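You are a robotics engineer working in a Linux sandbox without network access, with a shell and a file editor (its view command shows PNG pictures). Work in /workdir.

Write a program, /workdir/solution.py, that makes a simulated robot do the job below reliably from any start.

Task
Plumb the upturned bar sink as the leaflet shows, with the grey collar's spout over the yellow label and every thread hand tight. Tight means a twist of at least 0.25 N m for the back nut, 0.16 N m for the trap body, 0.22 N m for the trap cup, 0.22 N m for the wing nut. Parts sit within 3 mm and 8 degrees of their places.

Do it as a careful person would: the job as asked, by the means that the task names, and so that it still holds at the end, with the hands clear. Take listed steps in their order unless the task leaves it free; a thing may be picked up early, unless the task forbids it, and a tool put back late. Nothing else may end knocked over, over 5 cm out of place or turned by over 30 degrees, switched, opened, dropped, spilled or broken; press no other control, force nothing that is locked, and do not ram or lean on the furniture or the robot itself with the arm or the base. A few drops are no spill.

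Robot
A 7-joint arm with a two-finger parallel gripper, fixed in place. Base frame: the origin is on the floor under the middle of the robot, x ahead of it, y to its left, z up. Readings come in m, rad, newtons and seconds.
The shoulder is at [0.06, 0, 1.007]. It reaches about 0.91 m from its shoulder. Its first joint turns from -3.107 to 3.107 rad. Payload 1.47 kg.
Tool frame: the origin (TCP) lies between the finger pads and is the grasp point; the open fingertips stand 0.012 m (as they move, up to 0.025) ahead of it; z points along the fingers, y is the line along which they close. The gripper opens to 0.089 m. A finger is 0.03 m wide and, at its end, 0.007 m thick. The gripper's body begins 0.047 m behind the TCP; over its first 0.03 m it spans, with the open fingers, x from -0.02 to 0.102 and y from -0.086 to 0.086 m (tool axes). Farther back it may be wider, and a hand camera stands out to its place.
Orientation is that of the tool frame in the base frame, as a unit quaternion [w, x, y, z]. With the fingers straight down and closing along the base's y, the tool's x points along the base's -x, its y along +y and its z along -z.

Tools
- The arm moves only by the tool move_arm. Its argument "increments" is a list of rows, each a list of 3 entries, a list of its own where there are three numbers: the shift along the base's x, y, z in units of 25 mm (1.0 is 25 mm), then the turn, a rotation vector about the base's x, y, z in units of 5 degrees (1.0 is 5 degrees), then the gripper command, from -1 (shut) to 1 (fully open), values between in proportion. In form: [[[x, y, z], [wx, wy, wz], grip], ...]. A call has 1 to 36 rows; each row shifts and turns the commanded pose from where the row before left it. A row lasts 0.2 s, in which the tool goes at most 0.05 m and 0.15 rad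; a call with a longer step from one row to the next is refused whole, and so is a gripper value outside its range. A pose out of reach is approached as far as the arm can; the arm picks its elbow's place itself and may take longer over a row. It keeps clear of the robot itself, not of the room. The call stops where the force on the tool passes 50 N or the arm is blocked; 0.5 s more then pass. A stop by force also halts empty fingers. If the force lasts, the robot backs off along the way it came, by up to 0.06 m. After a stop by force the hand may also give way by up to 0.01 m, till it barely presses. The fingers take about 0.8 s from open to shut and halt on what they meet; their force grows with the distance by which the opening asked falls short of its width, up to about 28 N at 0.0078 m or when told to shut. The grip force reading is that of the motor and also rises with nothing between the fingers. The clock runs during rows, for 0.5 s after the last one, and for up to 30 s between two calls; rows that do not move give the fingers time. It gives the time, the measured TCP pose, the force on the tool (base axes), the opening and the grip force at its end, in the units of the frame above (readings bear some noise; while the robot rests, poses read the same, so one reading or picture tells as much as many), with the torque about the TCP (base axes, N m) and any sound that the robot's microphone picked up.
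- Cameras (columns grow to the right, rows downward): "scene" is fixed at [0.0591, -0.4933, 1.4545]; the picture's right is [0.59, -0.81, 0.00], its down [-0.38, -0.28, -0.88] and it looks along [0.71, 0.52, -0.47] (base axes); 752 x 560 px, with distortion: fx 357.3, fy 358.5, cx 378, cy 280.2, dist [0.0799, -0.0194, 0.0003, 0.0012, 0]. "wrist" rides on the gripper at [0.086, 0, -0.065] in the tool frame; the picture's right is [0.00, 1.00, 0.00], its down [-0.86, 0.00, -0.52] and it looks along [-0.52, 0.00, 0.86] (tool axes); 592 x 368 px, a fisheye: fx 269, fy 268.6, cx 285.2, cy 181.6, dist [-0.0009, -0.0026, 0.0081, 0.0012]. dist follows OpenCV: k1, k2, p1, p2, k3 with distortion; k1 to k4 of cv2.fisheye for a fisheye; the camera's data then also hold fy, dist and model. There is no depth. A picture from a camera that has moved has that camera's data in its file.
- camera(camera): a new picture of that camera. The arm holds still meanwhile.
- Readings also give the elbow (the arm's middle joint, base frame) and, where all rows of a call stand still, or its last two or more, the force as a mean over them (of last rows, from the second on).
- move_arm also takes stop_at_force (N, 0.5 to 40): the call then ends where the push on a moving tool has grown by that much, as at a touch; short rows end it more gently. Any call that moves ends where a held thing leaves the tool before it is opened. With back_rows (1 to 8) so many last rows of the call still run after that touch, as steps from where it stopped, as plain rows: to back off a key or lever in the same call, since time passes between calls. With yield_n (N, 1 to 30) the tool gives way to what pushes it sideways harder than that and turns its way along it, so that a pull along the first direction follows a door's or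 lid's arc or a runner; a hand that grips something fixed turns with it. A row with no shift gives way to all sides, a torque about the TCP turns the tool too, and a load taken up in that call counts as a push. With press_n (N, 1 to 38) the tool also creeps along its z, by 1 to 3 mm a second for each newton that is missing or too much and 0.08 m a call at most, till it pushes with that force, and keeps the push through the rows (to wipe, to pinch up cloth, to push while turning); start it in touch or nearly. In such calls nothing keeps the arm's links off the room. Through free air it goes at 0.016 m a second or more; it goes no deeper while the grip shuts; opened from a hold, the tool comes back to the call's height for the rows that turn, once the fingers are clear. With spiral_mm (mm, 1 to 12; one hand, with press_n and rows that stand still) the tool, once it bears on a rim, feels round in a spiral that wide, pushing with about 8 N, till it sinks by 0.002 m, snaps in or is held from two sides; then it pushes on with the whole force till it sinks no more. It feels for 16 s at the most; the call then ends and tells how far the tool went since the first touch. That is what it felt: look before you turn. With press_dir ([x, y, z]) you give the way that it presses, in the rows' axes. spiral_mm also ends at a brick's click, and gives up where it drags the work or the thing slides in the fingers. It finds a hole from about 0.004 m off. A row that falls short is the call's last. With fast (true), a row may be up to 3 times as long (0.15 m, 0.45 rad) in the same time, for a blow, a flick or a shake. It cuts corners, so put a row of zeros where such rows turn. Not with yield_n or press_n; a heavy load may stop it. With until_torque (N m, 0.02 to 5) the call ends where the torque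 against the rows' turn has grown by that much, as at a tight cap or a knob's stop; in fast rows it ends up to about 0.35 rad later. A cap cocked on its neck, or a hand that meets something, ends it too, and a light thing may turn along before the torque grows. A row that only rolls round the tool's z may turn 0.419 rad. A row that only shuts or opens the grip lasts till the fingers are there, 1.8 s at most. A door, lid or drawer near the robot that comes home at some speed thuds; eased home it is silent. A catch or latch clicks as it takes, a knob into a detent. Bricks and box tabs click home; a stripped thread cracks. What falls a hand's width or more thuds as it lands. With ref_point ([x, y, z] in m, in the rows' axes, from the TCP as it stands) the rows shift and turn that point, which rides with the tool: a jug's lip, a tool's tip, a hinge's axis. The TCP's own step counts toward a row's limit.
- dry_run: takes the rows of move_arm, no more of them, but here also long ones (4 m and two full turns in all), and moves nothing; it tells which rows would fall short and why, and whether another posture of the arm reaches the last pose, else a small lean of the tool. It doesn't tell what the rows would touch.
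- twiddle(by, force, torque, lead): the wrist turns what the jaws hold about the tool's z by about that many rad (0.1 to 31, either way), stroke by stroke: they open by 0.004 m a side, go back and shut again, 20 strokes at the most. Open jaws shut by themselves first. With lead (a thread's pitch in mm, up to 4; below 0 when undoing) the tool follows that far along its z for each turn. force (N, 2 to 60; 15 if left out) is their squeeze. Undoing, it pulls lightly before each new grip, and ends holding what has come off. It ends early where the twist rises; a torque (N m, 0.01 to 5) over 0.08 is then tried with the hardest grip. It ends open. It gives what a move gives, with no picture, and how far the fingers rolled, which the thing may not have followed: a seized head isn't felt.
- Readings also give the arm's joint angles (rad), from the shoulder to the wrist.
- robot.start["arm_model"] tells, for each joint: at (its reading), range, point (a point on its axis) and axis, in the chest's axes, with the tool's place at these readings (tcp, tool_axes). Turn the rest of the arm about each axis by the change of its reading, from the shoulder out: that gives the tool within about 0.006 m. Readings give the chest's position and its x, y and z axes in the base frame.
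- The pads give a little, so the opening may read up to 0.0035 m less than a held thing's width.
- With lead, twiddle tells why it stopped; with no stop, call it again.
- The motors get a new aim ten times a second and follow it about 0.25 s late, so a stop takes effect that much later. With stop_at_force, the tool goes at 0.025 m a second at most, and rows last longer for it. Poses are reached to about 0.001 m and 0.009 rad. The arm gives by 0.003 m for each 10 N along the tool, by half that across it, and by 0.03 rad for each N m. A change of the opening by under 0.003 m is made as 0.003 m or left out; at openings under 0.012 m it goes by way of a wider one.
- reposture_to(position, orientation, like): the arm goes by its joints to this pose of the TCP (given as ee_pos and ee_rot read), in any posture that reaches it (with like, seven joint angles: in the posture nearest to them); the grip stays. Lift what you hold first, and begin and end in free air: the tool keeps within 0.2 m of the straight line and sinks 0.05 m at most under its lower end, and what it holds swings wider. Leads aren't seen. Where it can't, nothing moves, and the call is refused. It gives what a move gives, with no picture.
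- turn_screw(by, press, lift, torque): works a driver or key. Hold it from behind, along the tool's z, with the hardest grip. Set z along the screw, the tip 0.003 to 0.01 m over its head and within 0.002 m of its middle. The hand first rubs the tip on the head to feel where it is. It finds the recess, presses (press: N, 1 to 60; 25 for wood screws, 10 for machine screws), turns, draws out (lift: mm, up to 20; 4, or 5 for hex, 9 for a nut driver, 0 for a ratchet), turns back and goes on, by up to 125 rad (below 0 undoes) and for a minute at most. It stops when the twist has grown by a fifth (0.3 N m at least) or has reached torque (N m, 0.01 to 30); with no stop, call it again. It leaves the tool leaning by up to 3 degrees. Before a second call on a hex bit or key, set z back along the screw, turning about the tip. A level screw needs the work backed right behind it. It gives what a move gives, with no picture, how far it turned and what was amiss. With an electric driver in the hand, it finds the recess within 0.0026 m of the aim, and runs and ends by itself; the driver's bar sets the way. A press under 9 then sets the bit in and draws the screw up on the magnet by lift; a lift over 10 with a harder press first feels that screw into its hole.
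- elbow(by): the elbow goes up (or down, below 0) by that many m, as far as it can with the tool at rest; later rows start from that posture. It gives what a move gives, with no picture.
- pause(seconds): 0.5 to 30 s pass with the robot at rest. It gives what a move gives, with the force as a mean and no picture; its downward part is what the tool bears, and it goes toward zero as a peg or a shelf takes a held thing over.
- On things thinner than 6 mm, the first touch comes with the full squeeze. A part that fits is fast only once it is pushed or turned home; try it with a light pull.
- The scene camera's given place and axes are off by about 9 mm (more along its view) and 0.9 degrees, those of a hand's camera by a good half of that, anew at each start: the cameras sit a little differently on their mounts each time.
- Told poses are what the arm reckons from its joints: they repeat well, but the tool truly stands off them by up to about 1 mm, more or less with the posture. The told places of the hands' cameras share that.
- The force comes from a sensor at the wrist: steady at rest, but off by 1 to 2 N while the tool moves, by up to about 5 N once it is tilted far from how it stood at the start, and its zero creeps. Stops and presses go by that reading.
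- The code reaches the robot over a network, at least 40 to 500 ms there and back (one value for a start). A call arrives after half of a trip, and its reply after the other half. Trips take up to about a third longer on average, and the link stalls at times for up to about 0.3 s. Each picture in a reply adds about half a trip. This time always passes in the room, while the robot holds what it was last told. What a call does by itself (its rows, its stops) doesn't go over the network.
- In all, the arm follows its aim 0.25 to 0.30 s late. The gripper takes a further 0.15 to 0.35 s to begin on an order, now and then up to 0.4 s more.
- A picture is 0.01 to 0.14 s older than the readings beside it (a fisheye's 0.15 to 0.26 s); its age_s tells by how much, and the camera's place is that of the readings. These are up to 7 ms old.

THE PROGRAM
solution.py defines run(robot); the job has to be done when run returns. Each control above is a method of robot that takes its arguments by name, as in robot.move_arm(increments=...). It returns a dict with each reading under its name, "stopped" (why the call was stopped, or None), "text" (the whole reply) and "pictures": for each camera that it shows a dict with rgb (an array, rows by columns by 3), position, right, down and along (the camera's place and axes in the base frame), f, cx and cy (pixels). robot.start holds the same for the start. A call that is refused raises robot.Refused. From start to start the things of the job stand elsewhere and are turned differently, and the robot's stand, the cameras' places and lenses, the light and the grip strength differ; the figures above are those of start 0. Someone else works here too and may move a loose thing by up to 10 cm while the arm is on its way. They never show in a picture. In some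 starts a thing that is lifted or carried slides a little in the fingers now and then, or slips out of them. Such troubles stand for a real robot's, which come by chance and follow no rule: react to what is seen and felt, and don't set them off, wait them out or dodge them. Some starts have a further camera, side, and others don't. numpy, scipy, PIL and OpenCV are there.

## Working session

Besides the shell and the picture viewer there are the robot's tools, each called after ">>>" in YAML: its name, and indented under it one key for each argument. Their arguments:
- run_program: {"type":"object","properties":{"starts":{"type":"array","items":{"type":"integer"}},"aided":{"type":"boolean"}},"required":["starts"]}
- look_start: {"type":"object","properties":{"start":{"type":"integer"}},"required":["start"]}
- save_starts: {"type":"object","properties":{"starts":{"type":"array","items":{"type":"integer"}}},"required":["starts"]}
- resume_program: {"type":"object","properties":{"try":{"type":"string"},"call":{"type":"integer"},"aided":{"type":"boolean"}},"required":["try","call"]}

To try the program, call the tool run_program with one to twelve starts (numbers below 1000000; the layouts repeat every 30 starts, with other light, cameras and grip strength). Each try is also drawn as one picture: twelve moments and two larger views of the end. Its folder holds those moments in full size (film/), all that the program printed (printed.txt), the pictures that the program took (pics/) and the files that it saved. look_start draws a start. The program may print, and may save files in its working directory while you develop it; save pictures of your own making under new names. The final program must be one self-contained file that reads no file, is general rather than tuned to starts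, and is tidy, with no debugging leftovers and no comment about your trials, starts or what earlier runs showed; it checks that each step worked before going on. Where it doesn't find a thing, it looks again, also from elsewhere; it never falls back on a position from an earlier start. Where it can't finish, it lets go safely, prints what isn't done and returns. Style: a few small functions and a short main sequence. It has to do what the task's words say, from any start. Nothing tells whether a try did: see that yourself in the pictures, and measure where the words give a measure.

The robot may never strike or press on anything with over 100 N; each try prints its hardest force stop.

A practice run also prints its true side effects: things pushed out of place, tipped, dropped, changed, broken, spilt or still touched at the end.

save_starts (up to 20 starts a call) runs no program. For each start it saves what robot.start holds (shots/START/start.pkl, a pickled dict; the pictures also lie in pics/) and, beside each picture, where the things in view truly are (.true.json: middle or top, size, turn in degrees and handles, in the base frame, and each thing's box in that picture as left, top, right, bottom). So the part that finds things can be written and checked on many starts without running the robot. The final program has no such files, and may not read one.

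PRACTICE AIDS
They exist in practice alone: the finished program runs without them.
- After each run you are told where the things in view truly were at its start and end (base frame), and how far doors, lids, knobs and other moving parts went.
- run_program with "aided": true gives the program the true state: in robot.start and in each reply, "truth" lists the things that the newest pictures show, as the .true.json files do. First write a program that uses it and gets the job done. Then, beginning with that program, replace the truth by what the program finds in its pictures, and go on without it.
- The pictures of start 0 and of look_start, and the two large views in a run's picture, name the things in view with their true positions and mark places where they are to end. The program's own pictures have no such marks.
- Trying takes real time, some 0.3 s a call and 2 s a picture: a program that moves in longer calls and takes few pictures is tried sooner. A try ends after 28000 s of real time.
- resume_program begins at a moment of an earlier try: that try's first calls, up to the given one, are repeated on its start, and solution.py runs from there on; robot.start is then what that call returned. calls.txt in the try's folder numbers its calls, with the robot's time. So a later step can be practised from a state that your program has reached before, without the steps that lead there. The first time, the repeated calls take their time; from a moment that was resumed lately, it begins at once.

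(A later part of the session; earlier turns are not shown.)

View /tmp/a.png

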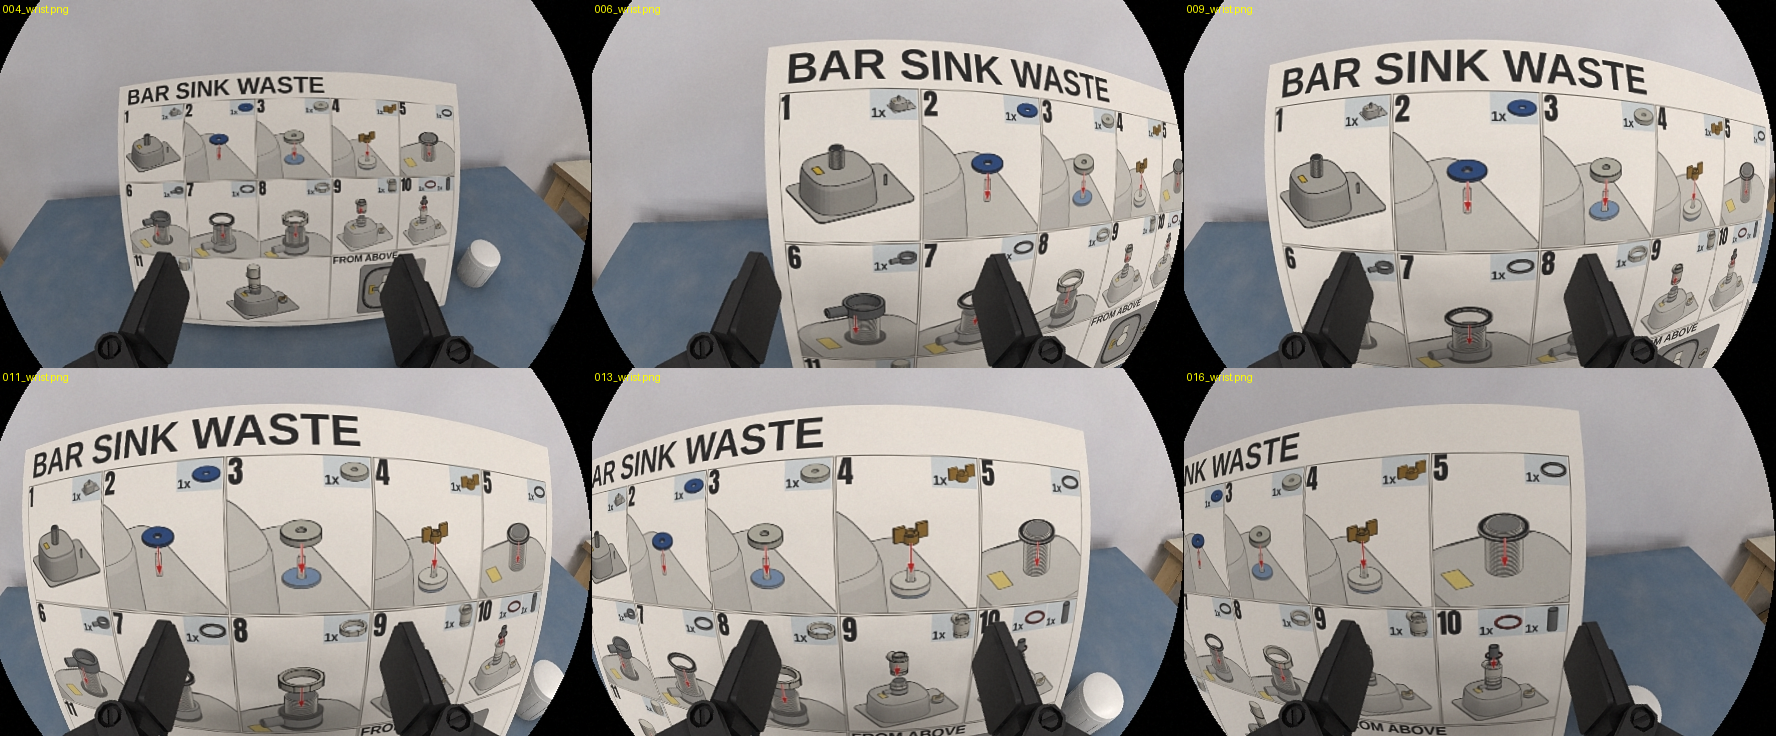

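```bash
cd /workdir; cut -c1-150 runs/008_start1/printed.txt | head -24; echo ...; cut -c1-150 runs/009_start1/printed.txt | head -14; echo ...;  cut -c1-150 runs/011_start1/printed.txt | grep -v '^more' | head -30; grep -h 'commanded pose' runs/02[3-7]_start1/printed.txt | head -2; for r in 016 019 025; do echo == $r; cut -c1-150 runs/${r}_start1/printed.txt | grep -v '^fly' | head -30; done
```

```text
ccw t=91.2 p=[0.4758, 0.1278, 0.798] yaw=-1.045 F=[-1.2, 1.1, -0.8] T=[-0.02, 0.05, 0.0] o=0.018 g=28.0 j7=1.326 
   TRUTH wing nut [0.476, 0.127, 0.78] 120.0 1 [0.04, 0.018, 0.02]
ccw t=92.8 p=[0.4758, 0.128, 0.7928] yaw=-0.545 F=[-1.3, 0.1, -0.1] T=[-0.03, 0.0, 0.02] o=0.018 g=28.2 j7=0.834 
   TRUTH wing nut [0.476, 0.128, 0.774] 150.0 0 [0.04, 0.018, 0.02]
ccw t=94.4 p=[0.4776, 0.1272, 0.7925] yaw=-0.062 F=[-0.2, -3.4, 6.0] T=[0.63, 0.23, -0.45] o=0.018 g=27.6 j7=0.356 
   TRUTH wing nut [0.476, 0.128, 0.774] 153.0 0 [0.04, 0.018, 0.02]
cw t=96.1 p=[0.4774, 0.1268, 0.7923] yaw=-0.570 F=[1.4, -3.0, 2.9] T=[-0.04, 0.05, 0.03] o=0.0176 g=27.6 j7=0.862 
   TRUTH wing nut [0.476, 0.128, 0.774] 127.0 0 [0.04, 0.018, 0.02]
cw t=97.7 p=[0.4767, 0.1264, 0.7924] yaw=-1.094 F=[-0.6, -3.8, 4.1] T=[-0.07, 0.04, 0.03] o=0.0176 g=27.9 j7=1.382 
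   TRUTH wing nut [0.476, 0.128, 0.774] 97.0 0 [0.04, 0.018, 0.02]
cw t=99.3 p=[0.4763, 0.1263, 0.792] yaw=-1.616 F=[-1.8, -3.0, 2.7] T=[-0.05, -0.02, 0.03] o=0.0176 g=27.9 j7=1.88 
   TRUTH wing nut [0.476, 0.128, 0.774] 68.0 0 [0.04, 0.018, 0.02]
cw t=100.9 p=[0.4756, 0.1268, 0.7921] yaw=-2.140 F=[-2.1, -3.1, 2.9] T=[0.0, 0.0, 0.04] o=0.0176 g=28.3 j7=2.396 
   TRUTH wing nut [0.476, 0.128, 0.774] 38.0 0 [0.04, 0.018, 0.02]
cw t=102.6 p=[0.4751, 0.1271, 0.792] yaw=-2.661 F=[-3.0, -1.8, 3.2] T=[-0.04, 0.03, 0.03] o=0.0176 g=27.9 j7=2.904 
   TRUTH wing nut [0.476, 0.128, 0.774] 9.0 0 [0.04, 0.018, 0.02]
cw t=104.3 p=[0.4754, 0.1282, 0.7922] yaw=3.108 F=[-2.6, -1.5, -0.2] T=[0.82, -0.14, 0.3] o=0.0172 g=27.8 j7=3.044 
   TRUTH wing nut [0.477, 0.128, 0.774] -17.0 0 [0.04, 0.018, 0.02]
grip t=106.6 p=[0.4766, 0.1246, 0.7925] yaw=3.094 F=[-0.5, -5.9, 1.9] T=[0.38, 0.0, 0.06] o=0.0548 g=0.0 j7=3.051  mean force: [-0.86, -4.04, 1.12]
   TRUTH wing nut [0.478, 0.131, 0.774] -17.0 0 [0.04, 0.018, 0.02]
back t=109.5 p=[0.4771, 0.1275, 0.7935] yaw=-0.042 F=[1.3, -2.1, 2.9] T=[0.26, 0.05, -0.06] o=0.0556 g=0.0 j7=0.173 
grip t=111.6 p=[0.4755, 0.1307, 0.7929] yaw=-0.036 F=[-1.0, 3.4, 1.6] T=[0.14, 0.07, -0.03] o=0.0172 g=27.4 j7=0.18  mean force: [-0.63, 1.87, 2.45]
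   TRUTH wing nut [0.476, 0.131, 0.774] -17.0 0 [0.04, 0.018, 0.02]
cw t=115.1 p=[0.476, 0.1288, 0.7926] yaw=-2.836 F=[-1.2, -2.4, 2.9] T=[-0.05, 0.06, -0.02] o=0.0176 g=27.2 j7=2.779 stopped in row 11: the torque grew
...
press t=92.2 p=[0.476, 0.1278, 0.7942] yaw=-1.545 F=[0.0, 0.1, -0.3] T=[-0.02, -0.01, 0.0] o=0.018 g=27.8 j7=1.824  mean force: [-0.71, 0.07, 1.13]
   TRUTH wing nut [0.476, 0.127, 0.776] 93.0 1 [0.04, 0.018, 0.02]
cw t=94.2 p=[0.476, 0.1275, 0.7926] yaw=-2.649 F=[-1.5, -0.6, 2.4] T=[0.02, -0.04, 0.01] o=0.018 g=28.0 j7=2.896 
   TRUTH wing nut [0.476, 0.127, 0.774] 30.0 0 [0.04, 0.018, 0.02]
grip t=96.2 p=[0.4764, 0.1275, 0.7915] yaw=-2.649 F=[0.4, -0.8, 0.9] T=[0.08, 0.04, 0.01] o=0.026 g=0.0 j7=2.889  mean force: [-0.06, -0.76, 1.34]
in t=105.0 p=[0.4763, 0.128, 0.8002] yaw=0.499 F=[0.7, -0.1, 1.1] T=[0.05, 0.01, 0.0] o=0.016 g=0.0 j7=-0.188 
grip t=106.8 p=[0.4761, 0.128, 0.8003] yaw=0.499 F=[0.1, -0.4, 0.7] T=[0.0, -0.03, -0.02] o=0.004 g=26.0 j7=-0.187  mean force: [0.25, -0.14, 0.59]
cw t=112.3 p=[0.4753, 0.1271, 0.7996] yaw=-2.642 F=[-2.2, -1.8, 1.0] T=[0.03, -0.01, 0.04] o=0.004 g=26.0 j7=2.873 
   TRUTH bar sink [0.474, 0.238, 0.818] -89.0 0 [0.3, 0.23, 0.156]
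   TRUTH wing nut [0.476, 0.128, 0.774] -151.0 0 [0.04, 0.018, 0.02]
in t=123.2 p=[0.476, 0.1282, 0.8002] yaw=0.495 F=[0.2, 0.0, -0.4] T=[0.0, 0.04, 0.0] o=0.016 g=0.1 j7=-0.19 
grip t=124.9 p=[0.4758, 0.1279, 0.8] yaw=0.505 F=[0.2, -0.2, -0.3] T=[-0.05, 0.03, 0.02] o=0.004 g=26.4 j7=-0.199  mean force: [0.19, -0.14, -0.24]
cw t=130.1 p=[0.4754, 0.1275, 0.7991] yaw=-2.642 F=[-2.5, -1.6, -0.1] T=[0.0, -0.06, 0.04] o=0.004 g=25.8 j7=2.847 
   TRUTH bar sink [0.474, 0.238, 0.818] -89.0 0 [0.3, 0.23, 0.156]
...
in t=346.5 p=[0.4756, 0.1277, 0.7936] yaw=0.683 F=[-0.1, -0.1, -0.1] T=[0.01, -0.03, 0.01] o=0.0128 g=0.0 j7=-0.635 
   TRUTH wing nut [0.476, 0.128, 0.767] 69.0 0 [0.04, 0.018, 0.02]
fin t=369.2 p=[0.4758, 0.128, 0.7937] yaw=-2.333 F=[0.2, -0.4, -0.3] T=[0.08, -0.04, 0.53] o=0.0156 g=15.4 j7=2.0 
   TRUTH bar sink [0.474, 0.238, 0.818] -89.0 0 [0.3, 0.23, 0.156]
   TRUTH blue washer [0.476, 0.128, 0.746] 91.0 0 [0.042, 0.042, 0.004]
   TRUTH clamp disc [0.476, 0.128, 0.752] -179.0 0 [0.044, 0.044, 0.009]
   TRUTH wing nut [0.476, 0.128, 0.767] 67.0 0 [0.04, 0.018, 0.02]
   TRUTH bar sink [0.474, 0.238, 0.818] -89.0 0 [0.3, 0.23, 0.156]
   TRUTH wing nut [0.476, 0.128, 0.767] 67.0 0 [0.04, 0.018, 0.02]
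grip t=386.6 p=[0.4006, 0.5387, 0.7752] yaw=1.559 F=[0.0, 0.7, -0.3] T=[-0.11, 0.0, 0.01] o=0.0564 g=0.6 j7=-0.82  mean force: [0.03, 0.45, -0.18]
up t=388.2 p=[0.4008, 0.5385, 0.8] yaw=1.559 F=[-0.2, 0.5, -0.4] T=[-0.07, -0.03, 0.0] o=0.056 g=0.1 j7=-0.822 
   TRUTH black gasket [0.4, 0.537, 0.758] -92.0 0 [0.058, 0.058, 0.005]
   TRUTH black gasket [0.4, 0.461, 0.758] -91.0 0 [0.058, 0.058, 0.005]
  err [ 0.7 -0.9  0. ] [-4. -2. -1.]
  err [ 0.5 -0.4 -0.1] [ 3.  3. -1.]
  err [ 0.1  0.2 -0.2] [-4. -2. -4.]
   TRUTH black gasket [0.4, 0.537, 0.758] -92.0 0 [0.058, 0.058, 0.005]
   TRUTH black gasket [0.4, 0.461, 0.758] -91.0 0 [0.058, 0.058, 0.005]
down t=402.9 p=[0.4727, 0.2732, 0.8621] yaw=0.804 F=[-0.3, 0.6, 1.7] T=[-0.1, -0.03, 0.0] o=0.056 g=0.2 j7=-0.464 
   TRUTH black gasket [0.4, 0.537, 0.758] -92.0 0 [0.058, 0.058, 0.005]
   TRUTH black gasket [0.4, 0.461, 0.758] -91.0 0 [0.058, 0.058, 0.005]
grip t=405.2 p=[0.4728, 0.2732, 0.8609] yaw=0.804 F=[0.2, 0.3, 0.0] T=[-0.05, 0.02, 0.01] o=0.068 g=0.1 j7=-0.466  mean force: [0.03, 0.54, 0.47]
   TRUTH bar sink [0.474, 0.238, 0.818] -89.0 0 [0.3, 0.23, 0.156]
   TRUTH black gasket [0.4, 0.537, 0.758] -92.0 0 [0.058, 0.058, 0.005]
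   TRUTH black gasket [0.4, 0.461, 0.758] -91.0 0 [0.058, 0.058, 0.005]
down t=304.1 p=[0.4718, 0.2726, 0.9738] yaw=2.001 F=[0.2, 1.0, -1.7] T=[-0.1, -0.01, 0.04] o=0.0436 g=22.5 j7=-1.405 stopped in row 10: the force on the tool changed by as much as was asked; the commanded pose now lie
in t=445.2 p=[0.4722, 0.2724, 1.0361] yaw=0.603 F=[-0.5, -0.2, -0.2] T=[-0.06, -0.01, 0.01] o=0.0316 g=24.6 j7=-0.016 stopped in row 4: the force on the tool changed by as much as was asked; the commanded pose now lies
== 016
push t=49.3 p=[0.4734, 0.2729, 0.867] yaw=0.797 F=[-7.2, -6.1, 20.6] T=[-0.1, 0.21, 0.0] o=0.0532 g=6.2 j7=-0.159  mean force: [-7.39, -6.47, 21.21]
   TRUTH black gasket [0.474, 0.273, 0.843] -134.0 0 [0.058, 0.058, 0.005]
   TRUTH black gasket [0.4, 0.461, 0.758] -91.0 0 [0.058, 0.058, 0.005]
   TRUTH bar sink [0.474, 0.238, 0.818] -89.0 0 [0.3, 0.23, 0.156]
   TRUTH black gasket [0.474, 0.273, 0.842] -134.0 0 [0.058, 0.058, 0.005]
   TRUTH black gasket [0.4, 0.461, 0.758] -91.0 0 [0.058, 0.058, 0.005]
above t=56.6 p=[0.5222, 0.6553, 0.8287] yaw=0.957 F=[0.7, 1.2, 0.2] T=[-0.16, 0.11, -0.02] o=0.0748 g=0.0 j7=0.166 
at t=58.8 p=[0.5243, 0.6562, 0.7796] yaw=0.957 F=[-0.2, 0.1, 9.9] T=[-0.29, 0.03, -0.07] o=0.076 g=3.1 j7=0.18 
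== 019
grip t=89.2 p=[0.4999, -0.2491, 0.7651] yaw=1.049 F=[0.3, 0.1, 0.5] T=[-0.01, 0.04, 0.0] o=0.056 g=28.0 j7=-1.478  mean force: [0.07, 0.2, 0.03]
up t=91.1 p=[0.4997, -0.2494, 0.9588] yaw=1.049 F=[-0.3, 0.1, -0.3] T=[-0.02, -0.04, 0.0] o=0.056 g=27.8 j7=-1.546 
   TRUTH overflow collar [0.472, 0.286, 0.914] -89.0 0 [0.084, 0.056, 0.018]
down t=101.3 p=[0.4728, 0.2725, 0.8701] yaw=1.591 F=[0.1, 0.1, 0.5] T=[-0.01, 0.02, 0.0] o=0.056 g=28.0 j7=-0.995 stopped in row 21: the force on the 
   TRUTH overflow collar [0.472, 0.286, 0.854] -89.0 0 [0.084, 0.056, 0.018]
grip t=103.4 p=[0.4728, 0.2725, 0.8701] yaw=1.591 F=[0.0, 0.0, -0.1] T=[0.0, -0.01, 0.01] o=0.066 g=0.0 j7=-0.995  mean force: [0.03, -0.01, 0.0]
   TRUTH bar sink [0.474, 0.238, 0.818] -89.0 0 [0.3, 0.23, 0.156]
   TRUTH overflow collar [0.472, 0.286, 0.854] -89.0 0 [0.084, 0.056, 0.018]
grip t=111.0 p=[0.4004, 0.461, 0.7774] yaw=1.559 F=[0.3, 0.0, 1.6] T=[0.01, 0.08, 0.0] o=0.0392 g=3.0 j7=-0.599  mean force: [0.12, -0.14, 0.98]
up t=113.4 p=[0.4007, 0.4612, 0.9506] yaw=1.559 F=[0.0, 0.2, 0.2] T=[-0.03, 0.0, 0.0] o=0.0392 g=2.8 j7=-0.604 
   TRUTH black gasket [0.474, 0.273, 0.842] -134.0 0 [0.058, 0.058, 0.005]
   TRUTH black gasket [0.401, 0.461, 0.932] -91.0 0 [0.058, 0.058, 0.005]
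   TRUTH black gasket [0.474, 0.273, 0.842] -134.0 0 [0.058, 0.058, 0.005]
   TRUTH black gasket [0.472, 0.272, 0.911] 179.0 0 [0.058, 0.058, 0.005]
down t=119.3 p=[0.4731, 0.2725, 0.9191] yaw=-0.002 F=[-0.7, 0.4, 3.0] T=[0.0, -0.02, 0.0] o=0.0392 g=3.0 j7=0.579 
   TRUTH black gasket [0.474, 0.273, 0.842] -134.0 0 [0.058, 0.058, 0.005]
   TRUTH black gasket [0.473, 0.273, 0.9] 179.0 0 [0.058, 0.058, 0.005]
open t=121.6 p=[0.4731, 0.2725, 0.9172] yaw=-0.002 F=[0.0, 0.1, 0.2] T=[-0.01, 0.0, 0.01] o=0.0448 g=1.2 j7=0.579  mean force: [0.13, 0.12, -0.03]
   TRUTH black gasket [0.474, 0.273, 0.842] -134.0 0 [0.058, 0.058, 0.005]
   TRUTH black gasket [0.473, 0.273, 0.899] 179.0 0 [0.058, 0.058, 0.005]
open t=124.0 p=[0.4732, 0.2726, 0.916] yaw=-0.002 F=[0.2, 1.3, 0.6] T=[0.0, 0.07, 0.01] o=0.0508 g=1.2 j7=0.579  mean force: [0.09, 0.52, 0.12]
   TRUTH black gasket [0.474, 0.273, 0.842] -134.0 0 [0.058, 0.058, 0.005]
   TRUTH black gasket [0.473, 0.273, 0.898] -179.0 0 [0.058, 0.058, 0.005]
open t=125.7 p=[0.4732, 0.2722, 0.915] yaw=-0.002 F=[-0.1, 0.0, -0.1] T=[-0.01, -0.02, 0.01] o=0.0572 g=6.7 j7=0.579  mean force: [0.12, 0.33, 0.01]
   TRUTH black gasket [0.474, 0.273, 0.842] -134.0 0 [0.058, 0.058, 0.005]
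   TRUTH black gasket [0.473, 0.272, 0.897] -179.0 2 [0.058, 0.058, 0.005]
open t=127.9 p=[0.4732, 0.2724, 0.9152] yaw=-0.002 F=[0.1, 0.2, 0.1] T=[-0.03, 0.01, 0.0] o=0.058 g=0.0 j7=0.579  mean force: [0.06, 0.12, 0.07]
   TRUTH black gasket [0.474, 0.273, 0.842] -134.0 0 [0.058, 0.058, 0.005]
   TRUTH black gasket [0.473, 0.273, 0.894] -179.0 2 [0.058, 0.058, 0.005]
open t=129.5 p=[0.4733, 0.2725, 0.9134] yaw=-0.002 F=[0.1, 0.0, 0.1] T=[0.01, 0.0, 0.01] o=0.064 g=0.0 j7=0.579  mean force: [0.07, 0.05, 0.09]
== 025
   fit [0.4771 0.5349] D [np.float64(57.9), np.float64(47.1)] q 0.86
grip t=396.4 p=[0.4774, 0.5347, 0.7768] yaw=1.557 F=[0.3, 0.5, 0.4] T=[-0.05, 0.01, 0.01] o=0.038 g=1.4 j7=-0.641  mean force: [0.16, 0.31, 0.39]
up t=399.5 p=[0.4604, 0.4992, 1.0199] yaw=1.557 F=[0.0, 0.4, -0.6] T=[-0.07, 0.0, 0.01] o=0.038 g=1.6 j7=-0.649 
   TRUTH red seal [0.46, 0.5, 1.001] -91.0 0 [0.058, 0.058, 0.004]
   TRUTH red seal [0.472, 0.272, 0.982] -146.0 0 [0.058, 0.058, 0.004]
down t=406.1 p=[0.4726, 0.2722, 0.9807] yaw=0.601 F=[-2.2, -0.8, 4.8] T=[-0.1, 0.05, -0.02] o=0.0388 g=1.9 j7=-0.019 
   TRUTH red seal [0.473, 0.272, 0.958] -146.0 0 [0.058, 0.058, 0.004]
open t=408.6 p=[0.4723, 0.2718, 0.9782] yaw=0.601 F=[0.3, 1.1, 1.9] T=[-0.06, 0.0, 0.0] o=0.0448 g=1.9 j7=-0.019  mean force: [0.46, 0.87, 1.9]
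   TRUTH red seal [0.473, 0.272, 0.958] -146.0 0 [0.058, 0.058, 0.004]
open t=410.4 p=[0.4722, 0.2718, 0.9763] yaw=0.601 F=[0.1, 0.3, -0.4] T=[-0.05, 0.01, 0.0] o=0.05 g=0.4 j7=-0.021  mean force: [0.11, 0.53, -0.4]
   TRUTH red seal [0.473, 0.273, 0.959] -146.0 0 [0.058, 0.058, 0.004]
open t=412.2 p=[0.4726, 0.2714, 0.9756] yaw=0.601 F=[-0.3, 0.7, -0.2] T=[-0.05, -0.03, 0.01] o=0.0568 g=4.7 j7=-0.023  mean force: [-0.11, 0.98, -0.34
   TRUTH red seal [0.473, 0.272, 0.958] -148.0 7 [0.058, 0.058, 0.004]
open t=414.4 p=[0.4727, 0.2712, 0.9748] yaw=0.601 F=[0.2, 0.1, -0.3] T=[-0.01, 0.02, 0.01] o=0.0576 g=0.0 j7=-0.021  mean force: [0.05, 0.36, -0.22]
   TRUTH red seal [0.471, 0.271, 0.942] -149.0 0 [0.058, 0.058, 0.004]
open t=416.1 p=[0.4723, 0.2712, 0.9737] yaw=0.601 F=[-0.1, 0.1, -0.1] T=[-0.03, -0.02, 0.0] o=0.0636 g=0.1 j7=-0.021  mean force: [0.06, 0.33, -0.23]
   TRUTH red seal [0.471, 0.271, 0.942] -149.0 0 [0.058, 0.058, 0.004]
push t=422.4 p=[0.4733, 0.2718, 0.9662] yaw=0.601 F=[-3.2, -1.5, 11.4] T=[-0.09, 0.09, 0.01] o=0.0528 g=2.8 j7=-0.023  mean force: [-3.57, -1.92, 11.6
   TRUTH red seal [0.472, 0.272, 0.942] -149.0 0 [0.058, 0.058, 0.004]
   fit [0.3284 0.0427] D [np.float64(31.7), np.float64(25.5)] q 0.92
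grip t=433.5 p=[0.3283, 0.0425, 0.8205] yaw=0.156 F=[0.3, 0.7, 0.0] T=[-0.09, 0.03, 0.0] o=0.0316 g=25.0 j7=-0.005  mean force: [0.12, 0.36, -0.12]
up t=435.7 p=[0.328, 0.0426, 1.0701] yaw=0.156 F=[0.2, 0.3, -0.7] T=[-0.06, 0.02, 0.0] o=0.0316 g=25.1 j7=-0.005 
   TRUTH dip tube [0.329, 0.043, 1.027] -29.0 0 [0.032, 0.032, 0.075]
   fit [0.4718 0.2727] D [np.float64(45.5), np.float64(33.7)] q 0.96
in t=445.2 p=[0.4722, 0.2724, 1.0361] yaw=0.603 F=[-0.5, -0.2, -0.2] T=[-0.06, -0.01, 0.01] o=0.0316 g=24.6 j7=-0.016 stopped in row 4: the force on t
   TRUTH dip tube [0.473, 0.273, 0.993] -3.0 0 [0.032, 0.032, 0.075]
```

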